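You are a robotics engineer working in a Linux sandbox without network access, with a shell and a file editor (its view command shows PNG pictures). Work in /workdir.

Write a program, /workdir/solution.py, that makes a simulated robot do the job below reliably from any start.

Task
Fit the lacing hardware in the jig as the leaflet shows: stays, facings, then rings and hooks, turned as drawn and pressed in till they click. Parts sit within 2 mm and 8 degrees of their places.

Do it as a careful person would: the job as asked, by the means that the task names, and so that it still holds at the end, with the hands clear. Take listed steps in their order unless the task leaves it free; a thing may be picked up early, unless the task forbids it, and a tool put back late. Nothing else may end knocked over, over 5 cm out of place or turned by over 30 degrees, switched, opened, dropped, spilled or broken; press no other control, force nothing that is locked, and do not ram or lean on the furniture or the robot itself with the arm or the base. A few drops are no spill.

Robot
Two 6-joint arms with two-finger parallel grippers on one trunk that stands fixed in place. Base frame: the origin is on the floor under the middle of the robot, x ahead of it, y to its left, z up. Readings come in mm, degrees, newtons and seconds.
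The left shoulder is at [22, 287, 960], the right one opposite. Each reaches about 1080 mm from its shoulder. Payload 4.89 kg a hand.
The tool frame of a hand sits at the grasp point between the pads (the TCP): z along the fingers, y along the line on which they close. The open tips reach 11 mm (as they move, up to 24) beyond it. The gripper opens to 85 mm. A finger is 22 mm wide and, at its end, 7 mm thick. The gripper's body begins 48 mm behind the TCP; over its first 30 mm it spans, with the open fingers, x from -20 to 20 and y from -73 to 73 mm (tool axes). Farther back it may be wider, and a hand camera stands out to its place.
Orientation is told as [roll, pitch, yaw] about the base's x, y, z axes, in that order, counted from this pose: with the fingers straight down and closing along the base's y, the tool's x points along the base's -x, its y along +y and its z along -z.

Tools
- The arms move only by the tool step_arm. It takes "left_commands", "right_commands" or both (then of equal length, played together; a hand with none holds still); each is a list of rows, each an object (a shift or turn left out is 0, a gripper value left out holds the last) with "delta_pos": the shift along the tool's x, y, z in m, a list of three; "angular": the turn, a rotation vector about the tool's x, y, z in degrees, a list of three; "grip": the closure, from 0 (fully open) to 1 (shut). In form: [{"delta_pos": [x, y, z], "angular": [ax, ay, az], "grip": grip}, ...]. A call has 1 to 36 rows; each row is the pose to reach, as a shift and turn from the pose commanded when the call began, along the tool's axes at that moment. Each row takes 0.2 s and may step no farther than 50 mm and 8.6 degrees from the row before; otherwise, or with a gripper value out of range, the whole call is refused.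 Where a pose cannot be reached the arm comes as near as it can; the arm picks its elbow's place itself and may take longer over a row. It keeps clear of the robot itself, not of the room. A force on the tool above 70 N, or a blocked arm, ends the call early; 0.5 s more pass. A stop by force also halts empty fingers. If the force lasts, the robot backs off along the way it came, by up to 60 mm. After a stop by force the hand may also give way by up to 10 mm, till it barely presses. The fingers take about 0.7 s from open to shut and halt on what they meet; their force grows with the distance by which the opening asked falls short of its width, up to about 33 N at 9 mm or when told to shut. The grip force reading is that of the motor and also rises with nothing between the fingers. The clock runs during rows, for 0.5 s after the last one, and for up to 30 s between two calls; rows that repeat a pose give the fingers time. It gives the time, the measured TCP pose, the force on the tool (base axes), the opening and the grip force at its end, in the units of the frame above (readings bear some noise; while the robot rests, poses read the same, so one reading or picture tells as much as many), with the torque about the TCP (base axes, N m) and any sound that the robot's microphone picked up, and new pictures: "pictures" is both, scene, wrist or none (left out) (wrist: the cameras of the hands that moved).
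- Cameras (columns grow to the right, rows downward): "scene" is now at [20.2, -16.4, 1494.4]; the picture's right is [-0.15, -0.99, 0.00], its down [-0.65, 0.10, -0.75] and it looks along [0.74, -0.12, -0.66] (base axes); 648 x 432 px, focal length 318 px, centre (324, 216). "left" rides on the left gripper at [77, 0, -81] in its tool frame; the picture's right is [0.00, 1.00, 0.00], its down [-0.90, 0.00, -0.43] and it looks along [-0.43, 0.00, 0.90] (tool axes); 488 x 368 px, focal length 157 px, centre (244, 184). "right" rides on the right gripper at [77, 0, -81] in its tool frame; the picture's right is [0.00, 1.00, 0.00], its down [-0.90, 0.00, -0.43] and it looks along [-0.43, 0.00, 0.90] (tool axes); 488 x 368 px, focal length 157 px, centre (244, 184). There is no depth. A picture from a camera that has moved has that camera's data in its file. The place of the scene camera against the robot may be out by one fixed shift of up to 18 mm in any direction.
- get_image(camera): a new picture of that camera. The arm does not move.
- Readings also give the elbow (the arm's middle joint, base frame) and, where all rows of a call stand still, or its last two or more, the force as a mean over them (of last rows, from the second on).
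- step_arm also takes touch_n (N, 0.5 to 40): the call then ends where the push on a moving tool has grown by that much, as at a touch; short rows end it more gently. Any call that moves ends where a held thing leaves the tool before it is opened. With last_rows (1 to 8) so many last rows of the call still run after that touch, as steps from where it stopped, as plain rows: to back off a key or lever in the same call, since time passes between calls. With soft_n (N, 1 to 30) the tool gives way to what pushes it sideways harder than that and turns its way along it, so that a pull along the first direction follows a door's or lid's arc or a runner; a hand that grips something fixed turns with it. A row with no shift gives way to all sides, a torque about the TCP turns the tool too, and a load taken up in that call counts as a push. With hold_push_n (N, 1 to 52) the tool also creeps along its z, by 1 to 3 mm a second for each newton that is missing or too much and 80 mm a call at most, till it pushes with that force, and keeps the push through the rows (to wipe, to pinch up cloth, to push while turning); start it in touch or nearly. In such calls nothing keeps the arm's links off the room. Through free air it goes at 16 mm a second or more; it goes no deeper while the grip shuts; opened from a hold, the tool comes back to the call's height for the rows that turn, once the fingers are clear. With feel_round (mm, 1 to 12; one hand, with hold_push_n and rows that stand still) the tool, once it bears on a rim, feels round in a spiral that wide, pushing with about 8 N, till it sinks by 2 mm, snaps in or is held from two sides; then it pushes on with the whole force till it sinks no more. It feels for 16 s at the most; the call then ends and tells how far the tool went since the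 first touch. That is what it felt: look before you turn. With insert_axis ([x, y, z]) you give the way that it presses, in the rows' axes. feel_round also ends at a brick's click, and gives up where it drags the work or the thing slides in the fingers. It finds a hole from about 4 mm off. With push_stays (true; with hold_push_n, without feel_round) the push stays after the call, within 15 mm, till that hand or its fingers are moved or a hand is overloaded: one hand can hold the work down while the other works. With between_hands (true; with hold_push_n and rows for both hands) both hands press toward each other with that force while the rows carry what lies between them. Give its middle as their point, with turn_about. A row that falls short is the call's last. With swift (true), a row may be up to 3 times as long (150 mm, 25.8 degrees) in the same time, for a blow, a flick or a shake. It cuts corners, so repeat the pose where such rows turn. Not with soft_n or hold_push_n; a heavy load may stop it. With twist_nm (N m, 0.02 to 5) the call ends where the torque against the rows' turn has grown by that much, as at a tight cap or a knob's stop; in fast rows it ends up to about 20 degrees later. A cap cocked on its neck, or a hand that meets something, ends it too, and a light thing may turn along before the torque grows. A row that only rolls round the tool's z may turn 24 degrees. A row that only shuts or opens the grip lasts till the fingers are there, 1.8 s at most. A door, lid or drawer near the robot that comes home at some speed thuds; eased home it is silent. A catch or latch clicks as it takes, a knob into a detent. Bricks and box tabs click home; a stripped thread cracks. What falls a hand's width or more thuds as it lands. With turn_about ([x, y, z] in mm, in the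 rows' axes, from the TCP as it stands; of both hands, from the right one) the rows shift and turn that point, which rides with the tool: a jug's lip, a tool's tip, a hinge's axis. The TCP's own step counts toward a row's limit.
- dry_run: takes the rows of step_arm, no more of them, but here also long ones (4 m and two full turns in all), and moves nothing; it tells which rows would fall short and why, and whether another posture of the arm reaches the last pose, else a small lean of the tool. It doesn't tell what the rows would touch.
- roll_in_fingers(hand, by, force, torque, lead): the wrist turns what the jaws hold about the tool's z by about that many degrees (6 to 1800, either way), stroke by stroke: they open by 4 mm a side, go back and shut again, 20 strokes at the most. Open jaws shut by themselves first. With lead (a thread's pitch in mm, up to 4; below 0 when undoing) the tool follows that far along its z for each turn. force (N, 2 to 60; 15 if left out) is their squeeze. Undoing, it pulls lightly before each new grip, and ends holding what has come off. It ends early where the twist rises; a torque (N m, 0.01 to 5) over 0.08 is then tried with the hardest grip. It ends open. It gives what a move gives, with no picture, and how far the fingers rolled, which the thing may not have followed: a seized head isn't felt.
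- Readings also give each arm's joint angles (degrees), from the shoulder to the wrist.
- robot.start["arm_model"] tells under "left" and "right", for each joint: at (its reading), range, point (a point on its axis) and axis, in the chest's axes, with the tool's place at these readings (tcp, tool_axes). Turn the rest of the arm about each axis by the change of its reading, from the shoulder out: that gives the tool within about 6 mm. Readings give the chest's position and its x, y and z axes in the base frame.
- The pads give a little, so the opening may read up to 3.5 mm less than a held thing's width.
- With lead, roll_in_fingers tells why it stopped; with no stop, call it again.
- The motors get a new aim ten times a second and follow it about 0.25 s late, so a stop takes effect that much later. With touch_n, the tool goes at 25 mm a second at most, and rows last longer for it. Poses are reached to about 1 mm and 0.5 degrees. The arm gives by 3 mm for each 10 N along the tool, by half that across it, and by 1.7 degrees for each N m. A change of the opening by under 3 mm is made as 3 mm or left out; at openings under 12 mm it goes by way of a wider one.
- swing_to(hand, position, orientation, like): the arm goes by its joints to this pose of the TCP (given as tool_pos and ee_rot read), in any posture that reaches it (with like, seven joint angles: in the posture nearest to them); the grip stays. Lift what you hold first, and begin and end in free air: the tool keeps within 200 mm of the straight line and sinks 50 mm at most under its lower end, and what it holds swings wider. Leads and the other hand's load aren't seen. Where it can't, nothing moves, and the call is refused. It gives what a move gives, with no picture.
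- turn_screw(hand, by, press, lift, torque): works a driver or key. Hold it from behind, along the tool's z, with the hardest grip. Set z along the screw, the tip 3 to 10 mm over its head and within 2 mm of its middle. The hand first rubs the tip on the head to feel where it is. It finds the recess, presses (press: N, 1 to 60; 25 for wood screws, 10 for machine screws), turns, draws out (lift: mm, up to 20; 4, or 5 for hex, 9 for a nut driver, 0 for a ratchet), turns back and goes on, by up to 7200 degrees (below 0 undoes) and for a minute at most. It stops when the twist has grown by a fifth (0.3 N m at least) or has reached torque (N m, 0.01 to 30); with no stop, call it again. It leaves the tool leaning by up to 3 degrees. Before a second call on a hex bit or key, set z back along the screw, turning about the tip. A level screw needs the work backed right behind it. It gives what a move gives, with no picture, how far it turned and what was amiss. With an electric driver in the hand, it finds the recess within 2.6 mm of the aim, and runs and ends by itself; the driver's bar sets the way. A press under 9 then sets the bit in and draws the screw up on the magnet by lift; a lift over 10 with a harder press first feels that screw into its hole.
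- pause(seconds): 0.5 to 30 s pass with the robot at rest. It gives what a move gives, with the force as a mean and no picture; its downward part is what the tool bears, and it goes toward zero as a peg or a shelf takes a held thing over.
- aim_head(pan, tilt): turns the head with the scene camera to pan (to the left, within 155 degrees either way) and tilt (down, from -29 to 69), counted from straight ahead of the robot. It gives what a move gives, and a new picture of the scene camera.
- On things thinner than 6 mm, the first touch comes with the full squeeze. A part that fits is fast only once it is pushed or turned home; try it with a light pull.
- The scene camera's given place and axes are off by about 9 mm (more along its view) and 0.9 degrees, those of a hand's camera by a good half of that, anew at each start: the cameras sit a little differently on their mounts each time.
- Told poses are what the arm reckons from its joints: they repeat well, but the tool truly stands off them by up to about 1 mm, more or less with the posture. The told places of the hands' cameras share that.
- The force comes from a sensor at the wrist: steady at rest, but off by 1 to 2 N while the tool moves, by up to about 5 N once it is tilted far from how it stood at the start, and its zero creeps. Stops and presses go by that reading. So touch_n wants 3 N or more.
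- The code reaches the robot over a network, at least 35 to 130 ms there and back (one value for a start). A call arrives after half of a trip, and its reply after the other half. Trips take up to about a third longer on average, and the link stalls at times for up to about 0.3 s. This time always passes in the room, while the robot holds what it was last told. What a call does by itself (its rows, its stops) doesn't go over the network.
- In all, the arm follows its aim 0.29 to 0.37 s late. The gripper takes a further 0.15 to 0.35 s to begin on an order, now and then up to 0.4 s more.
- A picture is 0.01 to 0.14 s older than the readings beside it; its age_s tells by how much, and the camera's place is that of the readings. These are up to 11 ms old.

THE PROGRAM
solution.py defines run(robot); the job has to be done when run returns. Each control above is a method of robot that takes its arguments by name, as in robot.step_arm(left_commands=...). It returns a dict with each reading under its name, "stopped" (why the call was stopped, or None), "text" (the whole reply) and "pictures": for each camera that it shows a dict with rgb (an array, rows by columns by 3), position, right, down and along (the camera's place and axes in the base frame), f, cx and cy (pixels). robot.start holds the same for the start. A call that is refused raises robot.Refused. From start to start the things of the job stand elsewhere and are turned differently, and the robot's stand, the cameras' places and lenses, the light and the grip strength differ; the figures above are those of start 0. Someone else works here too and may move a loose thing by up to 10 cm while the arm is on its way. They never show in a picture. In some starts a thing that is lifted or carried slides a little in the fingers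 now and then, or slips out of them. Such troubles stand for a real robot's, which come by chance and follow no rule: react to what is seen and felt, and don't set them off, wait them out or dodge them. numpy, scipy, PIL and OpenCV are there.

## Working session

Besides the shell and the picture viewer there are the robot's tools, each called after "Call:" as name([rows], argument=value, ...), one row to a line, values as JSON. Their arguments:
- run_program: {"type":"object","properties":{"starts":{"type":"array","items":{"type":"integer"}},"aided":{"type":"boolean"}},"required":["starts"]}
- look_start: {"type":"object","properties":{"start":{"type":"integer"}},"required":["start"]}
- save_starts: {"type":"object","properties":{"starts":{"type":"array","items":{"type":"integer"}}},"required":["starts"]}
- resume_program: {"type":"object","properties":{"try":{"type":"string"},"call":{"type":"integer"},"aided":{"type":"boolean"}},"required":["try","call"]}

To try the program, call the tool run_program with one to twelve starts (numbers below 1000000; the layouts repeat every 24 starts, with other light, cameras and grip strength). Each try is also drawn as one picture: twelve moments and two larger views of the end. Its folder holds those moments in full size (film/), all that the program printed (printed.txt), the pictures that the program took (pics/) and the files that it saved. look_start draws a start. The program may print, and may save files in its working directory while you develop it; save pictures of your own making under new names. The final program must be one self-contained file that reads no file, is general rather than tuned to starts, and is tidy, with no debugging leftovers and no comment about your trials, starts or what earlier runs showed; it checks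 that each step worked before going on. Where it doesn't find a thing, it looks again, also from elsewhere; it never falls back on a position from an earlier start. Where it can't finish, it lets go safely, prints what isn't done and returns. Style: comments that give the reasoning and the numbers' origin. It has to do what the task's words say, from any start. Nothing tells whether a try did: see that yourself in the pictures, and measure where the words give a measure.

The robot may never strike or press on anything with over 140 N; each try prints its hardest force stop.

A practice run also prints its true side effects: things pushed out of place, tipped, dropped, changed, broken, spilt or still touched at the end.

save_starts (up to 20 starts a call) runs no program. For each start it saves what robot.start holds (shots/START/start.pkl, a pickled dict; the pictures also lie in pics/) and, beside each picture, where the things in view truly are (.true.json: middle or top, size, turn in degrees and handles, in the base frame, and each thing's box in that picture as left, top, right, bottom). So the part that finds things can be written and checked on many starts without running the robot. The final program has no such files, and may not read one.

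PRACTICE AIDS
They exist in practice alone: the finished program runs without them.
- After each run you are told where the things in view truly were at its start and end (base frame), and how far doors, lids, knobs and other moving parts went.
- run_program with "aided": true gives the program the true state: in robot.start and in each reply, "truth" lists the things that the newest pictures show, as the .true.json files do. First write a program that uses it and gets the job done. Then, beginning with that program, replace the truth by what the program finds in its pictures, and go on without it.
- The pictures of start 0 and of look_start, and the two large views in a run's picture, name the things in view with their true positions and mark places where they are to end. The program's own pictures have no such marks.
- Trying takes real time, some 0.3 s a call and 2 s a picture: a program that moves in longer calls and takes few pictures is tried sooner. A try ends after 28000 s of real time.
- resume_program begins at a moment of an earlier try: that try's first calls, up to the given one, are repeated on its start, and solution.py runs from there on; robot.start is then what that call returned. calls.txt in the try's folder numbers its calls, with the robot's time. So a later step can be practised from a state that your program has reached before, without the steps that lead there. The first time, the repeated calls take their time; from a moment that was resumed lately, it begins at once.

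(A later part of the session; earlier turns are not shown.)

```bash
cd /workdir && cp -r src tmp/src_backup8 && cat src/y_job.py
```

```text
# ------------------------------------------------------------------ the job

PROUD = 1.4  # how far a part stands above the leather till it is pressed in, as felt
WIDE = 50  # the opening between grasps; the gripper makes changes under 3 mm badly, so all go by way of it


class Job:
    def __init__(self, robot):
        self.robot, self.reply = robot, robot.start
        self.clicked, self.latched = False, 0  # whether the present part has clicked; how many are fast
        self.left, self.right = self.hands = Hand(self, "left"), Hand(self, "right")
        self.busy = None
        self.solids = np.concatenate([SOLIDS, KEEP_OUT])
        self.strips = [Strip(kind, side) for kind in STRIPS for side in (-1, 1)]
        # Loops and back walls face the middle of the jig. The leaflet's order: rings, black, silver.
        self.seats = [Part(shape, shift(jig_holes(side, FACING_TOP)[k]) @ turn(Z * 90 * side))
                      for k, shape in enumerate(ROW) for side in (1, -1)]
        self.laid, self.fitted, self.loose = [], [], []
        self.failures, self.blanks, self.surveys = [], [], 0
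        self.source = self.load = None  # where the held thing was taken from, and its points in the tool frame
        self.unsure = False  # whether something has gone amiss since the board was last looked at
        self.lost_at = None  # below the place where a part was last lost from the fingers
        self.steps, self.chance = 0, np.random.default_rng(0)  # steps spent on the present seat

    def whim(self, count=None):
        """Random costs. They grow with the steps that a seat takes, so that no vain plan is repeated for ever."""
        return self.chance.random(count) * min(6 * max(self.steps - 4, 0), 60)

    def listen(self):
        """A part snaps as it goes home, and pops if it is levered loose again."""
        heard = self.reply.get("heard") or ""
        self.clicked |= "snap" in heard
        self.latched += heard.count("snap") - heard.count("pop")

    # ---- arms and cameras

    def make_way_for(self, hand):
        """Only one arm is over the board at a time."""
        if self.busy not in (None, hand):
            self.park(self.busy)
        self.busy = hand

    def park(self, hand):
        hand.travel(inv(hand.board) @ rigid(DOWN[:3, :3], (430, 480 * hand.mirror[1], 1120)))
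        self.busy = None

    def leave(self):
        """Takes the arm that is at work out of the way."""
        for _ in range(3):
            try:
                self.make_way_for(None)
            except Trouble as trouble:
                self.back_off(trouble)

    def find_board(self, pan):
        """Finds the board roughly, with the head camera."""
        self.reply = self.reply if pan is None else self.robot.aim_head(pan=pan, tilt=45)
        picture = self.reply["pictures"]["scene"]
        camera = rigid(np.stack([picture[k] for k in ("right", "down", "along")], 1), picture["position"])
        guess = shift((750, 0, 760))  # the middle of the search: ahead, at bench height
        score, found = match_board(View(picture, inv(guess) @ camera), 400, range(-30, 31, 5))
        if score < .42:
            raise Trouble("the work board is not in sight")
        for hand in self.hands:
            hand.board = guess @ found

    def prepare(self):
        """Lets each hand find the board exactly; if that fails, all begins anew with the head turned."""
        for pan in (None, 0, -25, 25):
            try:
                self.find_board(pan)
                self.park(self.left)
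                self.right.calibrate(np.array([0, -150, TRAY_TOP + 5]))
                self.left.board = self.right.board
                self.left.calibrate(np.array([0, 0, JIG_FLOOR + 2]))
                self.left.opening = self.right.opening = WIDE
                return
            except Trouble as trouble:
                self.back_off(trouble)
                self.leave()
        raise Trouble("the work board is not to be found")

    def handy(self, point):
        """Both hands, the better one for a point first. The one at work stays as long as it reaches well."""
        def stretch(hand):
            far = norm((carry(hand.board, point) - SHOULDER * hand.mirror)[:2])
            return far if hand is not self.busy or far > 900 else 0

        return sorted(self.hands, key=stretch)

    def look_down(self, target, distance, points=None):
        target = np.array(target, float)
        target[2] = max(target[2], surface(target) - 2)
        offers = [(*hand.overhead(target, distance, target[None] if points is None else points), hand)
                  for hand in self.hands]
        _, pose, hand = min(offers, key=lambda offer: offer[0] + 12 * (offer[2] is not self.busy))
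        if pose is None:
            raise Trouble("no camera can get above a place")
        return hand.look(pose)

    def sweep(self, xs, ys, distance):
        """Pictures from above a grid of places, row by row and to and fro."""
        views = []
        for row, y in enumerate(ys):
            for x in xs[::1 if row % 2 else -1]:
                try:
                    views.append(self.look_down((x, y, 30), distance))
                except Trouble as trouble:
                    print(f"no picture at {x:.0f}, {y:.0f}: {trouble}")
        return views

    def look_round(self):
        """After a mishap: follows the board, which is loose on the bench, and looks for stray parts on and near it.

        Gives the move from the old board frame to the new.
        """
        tops = [max([JIG_FLOOR] + [strip.seat[2, 3] for strip in self.laid if strip.side == side]) for side in (-1, 1)]
        holes = np.vstack([TRAY_HOLES, jig_holes(-1, tops[0]), jig_holes(1, tops[1])])
        doubt = np.array([.001, .001, 3, 10, 10, .001])
        views = self.sweep((-50, 50), (40, -90, -220), 125)
        move, count = fit_holes(views, rigid(), holes, doubt, 8)
        if count < 16:
            move = match_board(self.look_down((0, -100, 30), 250), 120, range(-15, 16, 3))[1]
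            move, count = fit_holes(views, move, holes, doubt, 8)
        if count < 12 or norm(carry(move, holes) - holes, axis=1).max() < .8:  # less is the arms' own error
            move = rigid()
        for hand in self.hands:
            hand.board = hand.board @ move
        for thing in views + [part for part in self.loose if surface(part.middle) < BOARD_TOP]:
            thing.pose = inv(move) @ thing.pose
        self.spot(views, 10)
        if self.lacking and self.lost_at is not None:
            self.inspect(self.lost_at)
        self.unsure, self.lost_at = False, None
        return inv(move)

    # ---- finding rings and hooks

    @property
    def parts(self):
        return self.loose + self.fitted

    def surplus(self, shape):
        """How many more parts of a kind are known than the two rows need."""
        return sum(part.shape is shape for part in self.parts) - 2 * ROW.count(shape)

    @property
    def lacking(self):
        return min(map(self.surplus, ROW)) < 0

    def others(self, part):
        return [other for other in self.parts if other is not part]

    def forget(self, part):
        self.loose = [other for other in self.loose if norm(other.middle - part.middle) > 7]

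    def add(self, part):
        """Takes a part into the record, in place of any that was thought to lie there."""
        self.forget(part)
        self.loose.append(part)

    def spot(self, views, tries):
        """Adds the parts that views show and that we do not know yet; gives the spots left in doubt."""
        holes = np.vstack([HOLES] + [carry(strip.pose, strip.holes) for strip in self.strips])
        spots, busy = busy_map(views, holes)
        # Lettering and rails make the jig and the rack busy too, and parts seldom get there.
        busy *= np.where((abs(spots[..., 0]) < 72) & (spots[..., 1] > -115) | (spots[..., 1] > 150), .6, 1)
        busy *= box_gap(spots, KEEP_OUT) > -8
        # A silver hook hardly shows against the tray, but it hides the hole that it stands in.
        seen = [find_holes(view, TRAY_HOLES, 2)[0] for view in views]
        for k, hole in enumerate(TRAY_HOLES):
            looks = [k in found for view, found in zip(views, seen) if clarity(view, hole) > .5]
            if looks and np.mean(looks) < .5:
                busy[norm(spots[..., :2] - hole[:2], axis=-1) < 2] += .4
        for blank in self.blanks:
            busy *= np.where(norm(spots - blank, axis=-1) < 10, .6, 1)

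        def pass_over(part):
            busy[cKDTree(part.points[:, :2]).query(spots[..., :2], distance_upper_bound=7)[0] < 7] = 0

        for part in self.parts:
            pass_over(part)
        doubtful = []
        while self.lacking and busy.max() > .15 and len(doubtful) < tries:
            point = spots.reshape(-1, 3)[busy.argmax()]
            chosen = best_views(views, point, 3)
            part = recognise(chosen, point, self.parts, 11, 4)[0] if len(chosen) > 1 else None
            # What looked like a part from afar but not from near by is only believed after another close look.
            known = [other.middle for other in self.parts] + self.blanks
            if part and all(norm(part.middle - place) > 7 for place in known):
                self.add(part)
                pass_over(part)
            else:
                part = None
                doubtful.append(point)
            busy[norm(spots - point, axis=-1) < (4 if part else 12)] = 0
        return doubtful

    def survey(self):
        """Looks the bench over for loose parts, each time from other places, and closely where in doubt."""
        if self.surveys % 2:
            views = self.sweep((-110, -30, 60, 150), (320, 200, 70, -70, -200, -330, -450), 120)
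        else:
            views = self.sweep((-95, -20, 55, 125), (135, 0, -134, -268, -390), 120)
        self.surveys += 1
        self.loose = []
        doubtful = self.spot(views, 25)
        for part in self.loose.copy():  # from afar one kind of hook may pass for the other
            if self.lacking and self.surplus(part.shape) > 0:
                self.revisit(part)
        for point in doubtful[:3 * self.surveys + 3]:
            if self.lacking and all(norm(point - part.middle) > 12 for part in self.parts):
                self.inspect(point)

    def revisit(self, part):
        """Looks closely at a known part before it is handled; it may have rolled or been moved."""
        self.forget(part)
        count = len(self.loose)
        part = self.inspect(part.middle)
        self.unsure |= len(self.loose) == count
        return part

    def inspect(self, point):
        """Close pictures of a spot till one pose of a part leads clearly; gives the part there, or None."""
        views, part = [], None
        while len(views) < (5 if part else 3):
            for hand in self.handy(point):
                try:
                    views.append(hand.look_at(point, 65, views))
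                    break
                except Trouble as trouble:
                    print(f"no close picture: {trouble}")
            else:
                break
            if len(views) > 1:
                part, lead = recognise(views, point, self.parts, 10, 8)
                if part and norm(part.middle - point) < 7 and lead > 1.15:
                    break
                point = part.middle if part else point
        if part is None or any(norm(part.middle - other.middle) < 7 for other in self.fitted):
            if surface(point) != TRAY_TOP:  # the tray has nothing that looks like a part
                self.blanks.append(point)
            self.spot(views, 4)
            return None
        self.add(part)
        return part

    # ---- handling

    def choose(self, planner, thing, *details):
        """The hand with the best plan, and that plan; the other hand is asked only if the first one's is poor."""
        offers = []
        for hand in self.handy(thing.pose[:3, 3]):
            way = planner(hand, thing, self.others(thing), *details)
            if way is not None:
                offers.append((way.cost + 10 * (hand is not self.busy), hand, way))
                if way.cost < 45:
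                    break
        return min(offers, key=first) if offers else (np.inf, None, None)

    def reach_for(self, hand, way):
        """Goes in along the open fingers."""
        ready = way.tool @ shift(-20 * Z)
        hand.opening = way.opening
        hand.travel(shift(10 * Z) @ ready)
        hand.move(ready, stride=5, rest=1)
        hand.creep(way.tool)
        if hand.gap_to(way.tool) > 2.5:
            raise Trouble("the fingers met something on their way in")

    def take(self, hand, way, thing, least):
        """Grasps a thing and lifts it; the width between the fingers must be at least so much."""
        self.reach_for(hand, way)
        width = hand.pinch() if isinstance(thing, Part) else hand.grip(0)
        if not least < width < way.width + 3:
            raise Trouble(f"the fingers shut on {width:.1f} mm, not {way.width:.1f}")
        self.source, self.load = hand.pose, carry(inv(way.tool), thing.points[::8])
        hand.move(shift(13 * Z) @ hand.pose, stride=5)

    def let_go(self, hand, by=7):
        """Opens a little, draws back along the fingers, and opens wide only when clear."""
        self.source = None
        hand.grip(max(hand.read("width") + by, 14))
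        hand.move(hand.pose @ shift(-22 * Z), stride=6)
        hand.opening = WIDE

    def attempt(self, hand, way, action, *details):
        """Does a thing with a planned grasp. If that fails, what is still held goes back where it came from."""
        try:
            action(hand, way, *details)
        except Trouble as trouble:
            print(f"trying again: {trouble}")
            self.failures.append(way.tool)
            self.unsure = True
            try:
                if self.source is not None and hand.holds_something() and not self.clicked:
                    hand.travel(shift(12 * Z) @ self.source, self.load)
                    hand.creep(self.source)
            finally:
                tips = carry(hand.pose, 23 * Z)
                self.lost_at = np.r_[tips[:2], surface(tips) + 8]
                self.let_go(hand)

    def back_off(self, trouble):
        print(f"trying again: {trouble}")
        self.unsure = True
        if self.busy and self.busy.pose[2, 3] < 200:
            with contextlib.suppress(Trouble):
                self.busy.move(shift(15 * Z) @ self.busy.pose @ shift(-20 * Z), stride=10)
            self.busy.opening = WIDE

    # ---- stays and facings

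    def sight(self, strip):
        """Looks for a strip within 40 mm of where it is thought to be; tells whether it is there."""
        views = [self.look_down(carry(strip.pose, np.array([7 * strip.side, y, 0])), 135, strip.points[::12])
                 for y in (45, -45)]
        level = shift(strip.pose[:3, 3]) @ turn(Z * bearing(strip.pose[:3, 0]))
        guesses = (shift(np.array([-9, 0, 9])[:, None, None] * Z) @ level
                   @ turn(np.arange(-18, 19, 3)[:, None] * Z)).reshape(-1, 4, 4)
        pose = max((strip.search(view, guesses, 40, 1.5) for view in views), key=first)[1]
        for doubt in ((2, 2, 1, 2, 2, 4), (1, 1.5, .5, 1, 1, 1.5)):
            score, pose = strip.settle(views, pose, doubt)
        there = score > .75 and strip.has_colour(views[0], pose)
        if there:
            strip.rest(pose)
        return there

    def find_strip(self, strip):
        """Finds a strip where it was last, or else anywhere on the bench."""
        with contextlib.suppress(Trouble):
            if self.sight(strip):
                return
        guesses = (shift(np.array([6, 18, 30])[:, None, None] * Z)
                   @ turn(np.arange(0, 360, 3)[:, None] * Z)).reshape(-1, 4, 4)
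        strip.pose = max((strip.search(view, shift(view.eye * (1, 1, 0)) @ guesses, 130, 2.5)
                          for view in self.sweep((-50, 90), (300, 150, 0, -150), 230)),
                         key=first, default=(0, strip.pose))[1]
        if not self.sight(strip):
            raise Trouble(f"the {strip.name} is not to be found")

    def held_pose(self, hand, strip, held, reach):
        """How a strip lies in the hand, which it may have slid in."""
        view = hand.look()
        pose = strip.search(view, view.tool @ held @ turn(np.arange(-4, 5, 2)[:, None] * Z), reach, 1.25)[1]
        score, pose = strip.settle([view], pose, (.4, .1, 1, 1, 1, .5))
        if score < .75:
            raise Trouble(f"the {strip.name} does not lie in the fingers as it should")
        return inv(view.tool) @ pose

    def carry_strip(self, hand, way, strip, sway):
        self.take(hand, way, strip, way.width - 3.5)
        held = self.held_pose(hand, strip, inv(way.tool) @ strip.pose, 20)
        over = JIG_RIM + strip.thick - strip.seat[2, 3] + .8  # from there it just clears the rims
        try:
            hand.travel(shift(Z * (over + 12)) @ way.pose @ inv(held), self.load)
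            hand.move(shift(Z * (over + 3)) @ way.pose @ inv(held), stride=4, rest=1)
            held = self.held_pose(hand, strip, held, 12)
            goal = way.pose @ inv(held)
            hand.creep(shift(Z * over) @ goal)
        except Trouble:
            if not hand.holds_something():
                strip.fall(hand.pose @ held)
            raise
        # The pocket leaves 0.5 mm of play, about the arm's own error. So the strip sways on its
        # way down, each end at its own beat, and falls in where it passes over the pocket.
        rows = np.arange(1, 31)
        toe, collar, along = (sway * np.sin(2 * np.pi * rows / beat) * np.clip((30 - rows) / 5, 0, 1)
                              for beat in (5, 6, 7))
        lowest = max(surface(goal[:3, 3]) + SKIM - lowest_finger(goal, way.width), 0)
        steps = np.stack([0 * rows, 0 * rows, np.degrees((1.3 * collar - toe) / 180), (toe + 1.3 * collar) / 2, along,
                          np.interp(rows, (0, 15), (over, lowest))], 1)
        strip.pose = way.pose
        hand.play(list(way.pose @ twist(steps) @ inv(held)), touch_n=8)
        self.let_go(hand, 9)

    def clear_jig(self):
        """Takes stray parts off the jig, where they would get under a strip."""
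        for self.steps in range(12):
            stray = next(filter(on_jig, self.loose), None)
            if stray and (stray := self.revisit(stray)) and on_jig(stray):
                self.improve(stray, np.zeros((len(TRAY_HOLES), len(YAWS))))

    def lay(self, strip):
        for attempt in range(12):
            try:
                self.clear_jig()
                self.find_strip(strip)
                if attempt and not strip.seated():
                    strip.pose = self.look_round() @ strip.pose
                if strip.seated():
                    strip.pose = strip.seat
                    self.laid.append(strip)
                    return
                _, hand, way = self.choose(plan_strip, strip)
                if way is None:
                    raise Trouble(f"no hand can take the {strip.name}")
                self.attempt(hand, way, self.carry_strip, strip, min(.9 + .2 * attempt, 1.6))
            except Trouble as trouble:
                self.back_off(trouble)
        raise Trouble(f"the {strip.name} does not go into its pocket")

    # ---- rings and hooks

    def carry_part(self, hand, way, part, least, over):
        """Takes a part and brings it to a height over its goal. Meanwhile it is off the record."""
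        self.take(hand, way, part, least)
        self.forget(part)
        hand.travel(shift(Z * over) @ way.goal, self.load, rest=2)
        if not hand.holds_something() or hand.read("width") < least:
            raise Trouble(f"the {part.shape.name} has moved in the fingers")

    def shift_part(self, hand, way, part):
        """Takes a part to the tray, and sets its pin in a hole or lays it down. Any hold is good enough for that."""
        self.carry_part(hand, way, part, 3, max(way.sink, 0) + 9)
        hand.creep(way.goal, touch=3)
        self.add(Part(part.shape, way.pose))
        self.let_go(hand)

    def fit_part(self, hand, way, part, seat):
        self.carry_part(hand, way, part, way.width - 1.5, PIN + 7)
        self.drive(hand, way, seat)

    def square(self, hand, way, part, seat):
        """Turns a part true in its hole, and presses it in. Lifted, it might stick there and take the strips along."""
        self.failures.append(shift(seat.middle - 23 * Z))
        self.reach_for(hand, way)
        hand.pinch()
        hand.move(shift(Z * (part.pose - seat.pose)[2, 3]) @ way.goal, stride=2)
        self.drive(hand, way, seat)

    def drive(self, hand, way, seat):
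        """Lowers the held part into its seat and presses: the click takes about 15 N."""
        hand.creep(shift(Z) @ way.goal)
        short = hand.measured[2, 3] - way.goal[2, 3]
        if short > PIN + 2 or hand.grip(0) < way.width - 2:
            raise Trouble(f"the {seat.shape.name} does not stand in the fingers as it should")
        if short < 3:
            hand.press(22, rows=4)
        else:  # the pin bears on the leather or on the jig
            hand.press(26, feel_round=4)
        if not self.clicked and hand.measured[2, 3] > way.goal[2, 3] + 4:
            raise Trouble("the pin did not find its hole")
        self.add(Part(seat.shape, seat.pose))
        self.let_go(hand, 5)

    def press(self, part, force):
        """Presses a part that stands in a hole with the shut fingertips: a ring on its dome, a hook on its tongue."""
        top = (0, -5.2, 4.7) if part.shape is RING else (0, 0, part.shape.high[2])
        spin, pitch = grid((0, 180), (0, -10, 10, -20, 20)).T
        tools = part.pose @ shift(top) @ turn(spin[:, None] * Z) @ turn(pitch[:, None] * Y) @ DOWN
        tools = tools @ shift(-Z * tip_reach(0) + 8 * np.sign(pitch)[:, None] * X)  # on the lower corner
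        _, hand, tool = min(((abs(lean) + 99 * ~hand.reaches(tool) + hand.effort(tool) / 9, hand, tool)
                             for hand in self.hands for lean, tool in zip(pitch, tools)), key=first)
        self.failures.append(shift(part.middle - 23 * Z))
        hand.travel(shift(Z * 20) @ tool)
        hand.grip(0)
        hand.creep(shift(-Z * 2) @ tool)
        hand.press(force, rows=8)
        hand.move(shift(Z * 25) @ tool, stride=5)
        hand.opening = WIDE

    def push(self, hand, way):
        hand.travel(shift(Z * 25) @ way.tool)
        hand.grip(0)
        hand.creep(way.tool, touch=3)
        hand.creep(shift(way.goal[:3, 3] - way.tool[:3, 3]) @ hand.pose, touch=8)
        hand.move(shift(Z * 25) @ hand.pose, stride=5)
        hand.opening = WIDE

    def troubles(self, part):
        """How many grasps have failed about where a part lies."""
        return sum(norm(carry(tool, 23 * Z) - part.middle) < 16 for tool in self.failures)

    def best_move(self, part, costs):
        room = box_gap(TRAY_HOLES, [other.box for other in self.others(part)])
        costs = costs + np.where(room > 10, 150 / np.maximum(room, 1), np.inf)[:, None]
        best = self.choose(plan_move, part, range(LOOSE_GRIP), costs)
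        return best if best[0] < 65 else min(best, self.choose(plan_move, part, [LOOSE_GRIP], costs), key=first)

    def improve(self, part, costs):
        """One step to get a part standing in the tray."""
        if part.askew() and self.troubles(part) % 2 == 0:
            return self.press(part.askew(), 5)
        cost, hand, way = self.best_move(part, costs)
        if cost > 150:  # it is hemmed in: a neighbour may be easier to take away
            for other in [other for other in self.loose if 0 < norm(other.middle - part.middle) < 38]:
                other = self.revisit(other)
                offer = self.best_move(other, costs) if other else [np.inf]
                if offer[0] < cost:
                    (cost, hand, way), part = offer, other
                    break
        if way is not None and self.troubles(part) % 4 < 3:
            return self.attempt(hand, way, self.shift_part, part)
        _, hand, way = self.choose(plan_push, part)
        self.failures.append(shift(part.middle - 23 * Z))
        if way is not None:
            self.attempt(hand, way, self.push)
            self.failures.append(way.tool)

    def advance(self, part, seat, costs):
        """One step with a part toward a seat for its kind."""
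        miss = inv(seat.pose) @ part.pose
        pin, yaw = carry(miss, -5 * Z), bearing(miss[:3, 0])
        if norm(pin[:2]) < 3 and pin[2] < 1 and angle(miss[:3, 2], Z) < 20 and abs(yaw) < 35:  # it is in its hole
            if abs(yaw) < 4 + self.troubles(seat) and miss[2, 3] < 3.5 + self.troubles(seat):
                self.press(seat, 30)
                self.clicked |= self.troubles(seat) > 2  # pressed thrice with twice the click's force, it is home
                return
            part.pose = seat.pose @ shift(Z * max(miss[2, 3] - .6, PROUD)) @ turn(Z * yaw)
            _, hand, way = self.choose(plan_fitting, part, seat.pose)
            if way is not None:
                return self.attempt(hand, way, self.square, part, seat)
        elif part.hole() is not None:
            cost, hand, way = self.choose(plan_fitting, part, seat.pose)
            if cost < self.choose(plan_fitting, seat, seat.pose)[0] + 25 + self.whim():  # else it should stand better
                return self.attempt(hand, way, self.fit_part, part, seat)
        self.improve(part, costs)

    def next_part(self, seat):
        """What lies in the jig must go first. What is on the tray is next, which keeps the tray free."""
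        parts = [part for part in self.loose if part.shape is seat.shape or on_jig(part)]
        return min(parts, default=None, key=lambda part: (
            2 * self.troubles(part) - 20 * on_jig(part) - 3 * (part.middle[2] > TRAY_TOP - 3)
            + angle(part.pose[:3, 2], Z) / 180))

    def fill(self, seat):
        costs, surveys, self.clicked = stand_costs(self.hands, seat, self.fitted), self.surveys, False
        for self.steps in range(60):
            try:
                if self.unsure or self.steps % 6 == 5:  # slow progress may mean that the board has slid
                    self.look_round()
                part = self.next_part(seat)
                if part is None and self.surveys > surveys + 2:
                    break
                if part is None:
                    self.survey()
                elif (part := self.revisit(part)) and part.shape is seat.shape:
                    self.advance(part, seat, costs)
                elif part and on_jig(part):
                    self.improve(part, costs)
            except Trouble as trouble:
                self.back_off(trouble)
            if self.clicked:
                self.forget(seat)
                self.fitted.append(seat)
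                return
        raise Trouble(f"no {seat.shape.name} could be found and fitted")

    def faults(self):
        """The seats whose parts are not seen within the task's 2 mm and 8 degrees."""
        views, seen = self.sweep((-25, 25), (70, 0, -70), 110), []
        for seat in self.seats:
            patches = [close_up(view, seat.middle, self.others(seat)) for view in best_views(views, seat.middle, 3)]
            doubt = 0, 0, 4, .7, .7, 0
            score, pose = seat.shape.settle(patches, seat.pose, [1, .5], doubt) if patches else (0, seat.pose)
            seen.append([score / seat.shape.sure, angle(pose[:3, 0], seat.pose[:3, 0]), *(pose - seat.pose)[:2, 3]])
        seen = np.array(seen)
        off = norm(seen[:, 2:] - np.median(seen[:, 2:], 0), axis=1)  # what all have in common is the board's shift
        return list(itertools.compress(self.seats, (seen[:, 0] < 1) | (seen[:, 1] > 8) | (off > 2)))

    def check(self):
        """Looks the work over. A pop may have been any part's, so they are gone over till it is made good."""
        faults = self.faults()
        if self.latched < len(self.seats):
            for seat in sorted(self.seats, key=lambda seat: seat not in faults):
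                if self.latched < len(self.seats):
                    self.fitted.remove(seat)
                    self.add(Part(seat.shape, seat.pose))
                    self.fill(seat)
            faults = self.faults()
        for seat in faults:
            print(f"In doubt: the {seat.shape.name} at {seat.pose[:2, 3].round()} clicked, but does not look right.")

    def work(self):
        self.prepare()
        self.survey()
        for strip in self.strips:
            self.lay(strip)
        self.solids = np.concatenate([self.solids, [(strip.points.min(0) - 5 * Z, strip.points.max(0))
                                                    for strip in self.laid]])
        for seat in self.seats:
            self.fill(seat)
        self.check()
```

```bash
cd /workdir && cat src/a_base.py
```

```text
import contextlib
import itertools

import cv2
import numpy as np
from scipy.optimize import least_squares
from scipy.spatial import cKDTree
from scipy.spatial.transform import Rotation

X, Y, Z = np.eye(3)
inv, norm = np.linalg.inv, np.linalg.norm


class Trouble(Exception):
    """A step did not work out; whoever catches this looks again or gives up."""


# ------------------------------------------------------------------ rigid motions
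# Poses are 4 x 4 matrices in mm. All helpers take stacks of them as well.

def rigid(axes=np.eye(3), place=(0, 0, 0)):
    axes, place = np.asarray(axes), np.asarray(place)
    pose = np.zeros(np.broadcast_shapes(axes.shape[:-2], place.shape[:-1]) + (4, 4))
    pose[..., :3, :3], pose[..., :3, 3], pose[..., 3, 3] = axes, place, 1
    return pose


def shift(by):
    return rigid(place=by)


def turn(vector):
    """The turn by a rotation vector in degrees."""
    vector = np.asarray(vector, float)
    axes = Rotation.from_rotvec(vector.reshape(-1, 3), degrees=True).as_matrix()
    return rigid(axes.reshape(vector.shape + (3,)))


def twist(six):
    """A turn (degrees) and a shift (mm) as one pose."""
    return shift(six[..., 3:]) @ turn(six[..., :3])


def turn_of(pose):
    return Rotation.from_matrix(pose[..., :3, :3]).as_rotvec(degrees=True)


def carry(pose, points):
    return points @ np.swapaxes(pose[..., :3, :3], -1, -2) + (
        pose[..., None, :3, 3] if np.ndim(points) > 1 else pose[..., :3, 3])


def unit(v):
    return v / np.maximum(norm(v, axis=-1, keepdims=True), 1e-9)


def dot(a, b):
    return (a * b).sum(-1)


def angle(a, b):
    return np.degrees(np.arccos(np.clip(dot(unit(a), unit(b)), -1, 1)))


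def heading(degrees):
    a = np.radians(degrees)
    return np.stack([np.cos(a), np.sin(a), 0 * a], -1)


def bearing(way):
    return np.degrees(np.arctan2(way[..., 1], way[..., 0]))


def first(items):
    return items[0]


def grid(*axes):
    return np.array(list(itertools.product(*axes)), float)


def box_gap(points, boxes):
    """Distance from points to the nearest box; below 0 inside."""
    gap = np.full(points.shape[:-1], np.inf)
    for low, high in boxes:
        x, y, *z = np.moveaxis(np.maximum(low - points, points - high), -1, 0)
        most = np.maximum.reduce([x, y, *z])
        gap = np.minimum(gap, np.where(most < 0, most, np.sqrt(sum(np.maximum(out, 0) ** 2 for out in (x, y, *z)))))
    return gap


# ------------------------------------------------------------------ the work board
# Board frame: origin on the bench under the middle of the jig, y toward TOE, z up.
# The sizes were measured on the board itself, by triangulation and by touch.

BOARD_TOP, RACK_TOP, TRAY_TOP, JIG_FLOOR, JIG_RIM, FACING_TOP = 8, 16, 19, 24, 28, 29
BENCH_EDGE = -133
WHITE, WOOD, CREAM = (225, 225, 225), (185, 150, 105), (220, 220, 208)
STEEL, SLATE, LEATHER = (215, 215, 218), (80, 85, 90), (160, 95, 70)
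FIXTURES = [  # x from, to; y from, to; top; colour
    (BENCH_EDGE, 600, -900, 900, 0, WHITE),
    (-100, 100, -305, 355, BOARD_TOP, WOOD),
    (-80, 80, -123, 123, 13, WOOD),
    (-93, 93, -291, -145, TRAY_TOP, CREAM),
    (-72, 72, -115, 115, JIG_FLOOR, STEEL),
    (-72, 72, 60, 115, JIG_RIM, SLATE),
    (-72, 72, -115, -53, JIG_RIM, SLATE),
] + [(-100, 100, y - 4, y + 4, RACK_TOP, WOOD) for y in (169, 239, 307)]
# The rest of the bench belongs to other work: a boot, a counter and machines behind the
# board, more boots on the right, the leaflet's stand on the left. The arms stay out of it.
OTHER_WORK = [(188, 600, -165, 140, 70), (198, 600, -60, 140, 185), (198, 600, -280, 900, 4),
              (203, 600, -280, 900, 75), (300, 600, -900, 900, 330), (-10, 600, -900, -520, 160),
              (-100, 600, 380, 900, 40), (40, 110, 380, 900, 200)]
LEAFLET_FOOT, LEAFLET_TOP = np.array([(-93, 380, 0), (57, 380, 267)])  # the near edge of the leaning card
SOLIDS, KEEP_OUT = (np.array([[(b[0], b[2], -50), (b[1], b[3], b[4])] for b in boxes], float)
                    for boxes in (FIXTURES, OTHER_WORK))

HOLE_RIM = 3.9  # all holes are 4 to 5 mm wide, so this far out lies their bright rim
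TRAY_HOLES = grid(-72 + 45 * np.arange(4), -165 - 36 * np.arange(4), [TRAY_TOP])
# A row has eight holes at 24 mm from TOE on, and bends outward toward the collar.
ROW_Y, ROW_BEND, ROW_X = 84 - 24 * np.arange(8), np.array([0, 0, 0, 0, .2, 1.5, 4.2, 8.25]), 31
RACK_Y = 242
STRIP_OUTLINE = np.array([  # of a far strip, from the line of its first holes
    (-6.5, 102.2), (8.5, 102.2), (14.2, 97), (14.5, 67), (15.3, 36), (17.1, 0), (20.3, -34), (27.2, -67),
    (34.6, -95.5), (29, -104.2), (7.5, -104.2), (-1.4, -95.5), (-6.7, -67), (-10.7, -34), (-12.1, 0), (-12.1, 97)])
STRIPS = {"stay": dict(thick=2, rack_x=23, seat=JIG_FLOOR, colour=WHITE),
          "facing": dict(thick=3, rack_x=72, seat=JIG_FLOOR + 2, colour=LEATHER)}


def other_work_gap(points):
    """Distance from points to the things that are no part of the job."""
    edge = LEAFLET_TOP - LEAFLET_FOOT
    off = points - LEAFLET_FOOT - edge * np.clip((points - LEAFLET_FOOT) @ edge / (edge @ edge), 0, 1)[..., None]
    return np.minimum(box_gap(points, KEEP_OUT), norm(np.minimum(off, (np.inf, 0, np.inf)), axis=-1))


def row_holes(side):
    """A strip's holes in its own frame; side is -1 for the near row, 1 for the far."""
    return np.stack([side * ROW_BEND, ROW_Y, 0 * ROW_Y], -1)


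def jig_holes(side, height):
    return row_holes(side) + (side * ROW_X, 0, height)


# ------------------------------------------------------------------ the arm's build

DOWN = rigid(np.diag([-1., 1., -1.]))  # fingers down, as the readings count from it
CAMERA = rigid([[0, -.9026, -.4305], [1, 0, 0], [0, -.4305, .9026]], (77, 0, -81))
# Lengths from robot.start["arm_model"], for the left arm; the right is its mirror image.
SHOULDER, SIDESTEP, UPPER_ARM, FOREARM, WRIST, TOOL = (60, 420, 960), 134, 425, 392, 100, 242


def tip_reach(width):
    """How far the fingertips stand beyond the TCP: they swing on 57.5 mm links."""
    return 11 + np.sqrt(57.5 ** 2 - (width / 2 - 5.5) ** 2) - 44


def finger_boxes(width):
    """Both pads (22 x 7 mm) and the fingers behind them (16 x 13 mm), in the tool frame."""
    end, near = tip_reach(width), width / 2
    boxes = np.array([[(-11, near, end - 38), (11, near + 7, end)],
                      [(-8, near, end - 45), (8, near + 13, end - 6)]])
    return np.concatenate([boxes, np.sort(boxes * (1, -1, 1), axis=1)])


def finger_sweep(width, opening):
    """Points on the open fingers' outsides, and on the ends of the pads when they are shut."""
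    pad, finger = finger_boxes(opening)[:2]
    points = np.vstack([grid(np.linspace(-11, 11, 5), [pad[1, 1]], pad[1, 2] - np.array([0, 5, 11, 20])),
                        grid((-8, 0, 8), [finger[1, 1]], finger[1, 2] - np.array([0, 6, 14, 25])),
                        grid(np.linspace(-11, 11, 5), (width / 2, width / 2 + 7), [tip_reach(width)]),
                        grid((-11, 11), [width / 2], tip_reach(width) - np.array([5, 11, 20]))])
    return np.vstack([points, points * (1, -1, 1)])


def hand_balls(width, pads=False):
    """Knuckles, body, cable box, camera, wrist and, if asked, the pads as balls: x, y, z, radius."""
    end = tip_reach(width)
    balls = [(0, s * y, z, r) for s in (-1, 1) for y, z, r in ((width / 2 + 14, end - 52, 17), (48, -55, 24))]
    balls += [(0, 0, -75, 36), (0, 0, -110, 42), (0, 0, -160, 46), (0, 0, -205, 52), (0, 0, -TOOL, 62),
              (-42, 0, -95, 28), (82, 0, -92, 30)]
    if pads:
        balls += [(x, s * (width / 2 + 4), end - z, 6) for x in (-7, 7) for s in (-1, 1) for z in (5, 20)]
    return np.array(balls)


def wrist_frame(mirror, place, along):
    """The arm's plane and the axis of the last joint but one, for a TCP and its z."""
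    along = along * mirror
    centre = place * mirror - TOOL * along - SHOULDER
    radius = np.maximum(np.hypot(centre[..., 0], centre[..., 1]), SIDESTEP)
    outward = heading(np.degrees(np.arctan2(centre[..., 1], centre[..., 0]) + np.arcsin(SIDESTEP / radius)))
    across = np.cross(Z, outward)
    return centre, outward, across, unit(np.cross(along, across)), along


def arm_plane(end, outward):
    """For the forearm's end: its distance from the shoulder, the upper arm's lean and the elbow's bend (radians)."""
    out, up = dot(end, outward), end[..., 2]
    stretch = np.hypot(out, up)
    elbow = np.arccos(np.clip((stretch ** 2 - UPPER_ARM ** 2 - FOREARM ** 2) / (2 * UPPER_ARM * FOREARM), -1, 1))
    lift = np.arctan2(out, up) - np.arctan2(FOREARM * np.sin(elbow), UPPER_ARM + FOREARM * np.cos(elbow))
    return stretch, lift, elbow


def posture(mirror, pose):
    """For poses in the base frame: the arm's stretch (mm) and its last three joints."""
    centre, outward, across, link, along = wrist_frame(mirror, pose[..., :3, 3], pose[..., :3, 2])
    stretch, lift, elbow = arm_plane(centre - WRIST * link, outward)
    bend = np.degrees(lift + elbow + np.arctan2(link[..., 2], dot(link, outward)))
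    x = pose[..., :3, 0] * mirror
    roll = np.degrees(np.arctan2(dot(x, np.cross(along, link)), -dot(x, link)))
    return stretch, bend, angle(-along, across), roll


def arm_balls(mirror, pose):
    """For poses in the base frame: the middles of balls of 65 mm that cover the wrist's link and the forearm."""
    centre, outward, across, link, _ = wrist_frame(mirror, pose[..., :3, 3], pose[..., :3, 2])
    end = centre - WRIST * link + SIDESTEP * across
    slope = sum(arm_plane(end, outward)[1:])[..., None]
    forearm = [end - back * (outward * np.sin(slope) + Z * np.cos(slope)) for back in (0, 80, 160, 240)]
    return (np.stack([centre - WRIST * link] + forearm, -2) + SHOULDER) * mirror


def rolled_pose(mirror, place, along, roll):
    """The pose at a TCP and its z in which the last joint reads roll."""
    link, z = wrist_frame(mirror, place, along)[3:]
    roll = np.radians(roll)[..., None]
    x = (np.cross(z, link) * np.sin(roll) - link * np.cos(roll)) * mirror
    return rigid(np.stack([x, np.cross(along, x), along], -1), place)


# ------------------------------------------------------------------ pictures

class View:
    """A picture with the pose of its camera (right, down, along) in the board frame."""

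    CLEAR_ROWS = 196  # the fingers never reach higher in a hand camera's picture

    def __init__(self, picture, pose, tool=None):
        self.rgb = np.asarray(picture["rgb"], np.uint8)
        self.pose, self.tool, self.f = pose, tool, picture["f"]
        # OpenCV counts from the middle of the first pixel, the cameras from its corner.
        self.centre = np.array([picture["cx"], picture["cy"]]) - .5

    @property
    def eye(self):
        return self.pose[:3, 3]

    def pixels(self, points):
        local = (points - self.eye) @ self.pose[:3, :3]
        return self.centre + self.f * local[..., :2] / np.maximum(local[..., 2:], 1e-3)

    def shows(self, points, border=3, anywhere=False):
        u, v = np.moveaxis(self.pixels(points), -1, 0)
        rows = self.rgb.shape[0] if anywhere or self.tool is None else self.CLEAR_ROWS
        return (u > border) & (u < self.rgb.shape[1] - border) & (v > border) & (v < rows - border)

    def sample(self, points, image=None):
        return lookup(self.rgb.astype(np.float32) if image is None else image, self.pixels(points))


def lookup(image, pixels):
    """Values of an image between its pixels."""
    flat = pixels.reshape(-1, 2).astype(np.float32)
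    padded = np.concatenate([flat, np.zeros((-len(flat) % 1024, 2), np.float32)]).reshape(-1, 1024, 2)
    values = cv2.remap(image, padded, None, cv2.INTER_LINEAR, borderMode=cv2.BORDER_REPLICATE)
    return values.reshape((-1,) + image.shape[2:])[:len(flat)].reshape(pixels.shape[:-1] + image.shape[2:])


def plane(xs, ys, height):
    return np.stack(np.broadcast_arrays(xs[:, None], ys[None, :], height), -1).astype(float)


def match_board(view, span, yaws):
    """Where in a view the board lies, by its colours: the correlation and its pose."""
    cell = 4

    def pattern(rgb):  # brightness and warmth, less what changes slowly with the light
        both = np.dstack([rgb.mean(2), 2 * (rgb[..., 0] - rgb[..., 2])]).astype(np.float32)
        return cv2.GaussianBlur(both, (0, 0), 1) - cv2.GaussianBlur(both, (0, 0), 6)

    xs, ys = np.arange(-120, 121, cell), np.arange(-320, 371, cell)
    drawn = np.zeros((len(xs), len(ys), 3), np.float32)
    for x0, x1, y0, y1, _, colour in FIXTURES:
        drawn[np.ix_((xs > x0) & (xs < x1), (ys > y0) & (ys < y1))] = colour
    shapes = [(s["rack_x"], RACK_Y, s["colour"]) for s in STRIPS.values()] + [(ROW_X, 0, STEEL)]
    for (x, y, colour), side in itertools.product(shapes, (-1, 1)):
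        corners = ((STRIP_OUTLINE + (x, y)) * (side, 1) - (xs[0], ys[0])) / cell
        cv2.fillPoly(drawn, [np.rint(corners[:, ::-1]).astype(np.int32)], colour)
    steps = np.arange(-span, span + 1, cell)
    wide = plane(np.arange(xs[0] - span, xs[-1] + span + 1, cell),
                 np.arange(ys[0] - span, ys[-1] + span + 1, cell), TRAY_TOP)
    best = -1, None
    for yaw in yaws:
        points = carry(turn(Z * yaw), wide)
        seen = pattern(view.sample(points)) * view.shows(points)[..., None]
        fit = cv2.matchTemplate(seen, pattern(drawn), cv2.TM_CCORR_NORMED)
        i, j = np.unravel_index(fit.argmax(), fit.shape)
        if fit[i, j] > best[0]:
            best = fit[i, j], turn(Z * yaw) @ shift((steps[i], steps[j], 0))
    return best


def darkness(seen, cell):
    """How much darker each spot of a top view is than all of the ring round it."""
    soft = cv2.GaussianBlur(seen, (0, 0), .5 / cell)
    steps = np.rint(heading(np.arange(0, 360, 30))[:, :2] * HOLE_RIM / cell).astype(int)
    around = np.min([np.roll(soft, step, (0, 1)) for step in steps], 0)
    return 1 - (soft + 1) / (around + 1), around


def find_holes(view, holes, reach, anywhere=False):
    """Looks for each hole within reach (mm) of its place; gives indices and pixels."""
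    cell = .25
    steps = np.arange(-reach - 5, reach + 5.01, cell)
    patch, grey = plane(steps, steps, 0), view.rgb.astype(np.float32).mean(2)
    usable = (view.shows(holes, 6, anywhere) & (angle(view.eye - holes, Z) < 64)
              & (norm(holes - view.eye, axis=1) < 260))
    found, pixels = [], []
    for k in np.flatnonzero(usable):
        seen = view.sample(holes[k] + patch, grey)
        dark, around = darkness(seen, cell)
        peak = np.unravel_index((dark * (norm(patch, axis=-1) <= reach)).argmax(), dark.shape)
        if dark[peak] < .25:
            continue
        middle = patch[peak]
        for _ in range(3):
            weight = np.clip((1 - seen / around[peak]) / dark[peak] * 1.6 - .3, 0, 1)
            weight *= norm(patch - middle, axis=-1) < HOLE_RIM - .3
            middle = (patch * weight[..., None]).sum((0, 1)) / weight.sum()
        if 7 < weight.sum() * cell ** 2 < 30:
            found.append(k)
            pixels.append(view.pixels(holes[k] + middle))
    return np.array(found, int), np.reshape(pixels, (-1, 2))


def fit_holes(views, pose, holes, doubt, reach=3, anywhere=False):
    """Moves a thing with holes, within its doubt (3 turns, 3 shifts), to where views show it.

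    Gives the pose and the number of sightings that agree with it to 0.6 pixels.
    """
    def misses(x):
        places = carry(pose @ twist(x), holes)
        return np.concatenate([view.pixels(places[k]) - pixels for view, (k, pixels) in zip(views, found)])

    x = np.zeros(6)
    for reach, scale in ((reach, 1), (2, .2)):
        found = [find_holes(view, carry(pose @ twist(x), holes), reach, anywhere) for view in views]
        x = least_squares(lambda x: np.r_[misses(x).ravel(), .15 * x / doubt], x, loss="soft_l1", f_scale=scale).x
    return pose @ twist(x), int((norm(misses(x), axis=1) < .6).sum())
```

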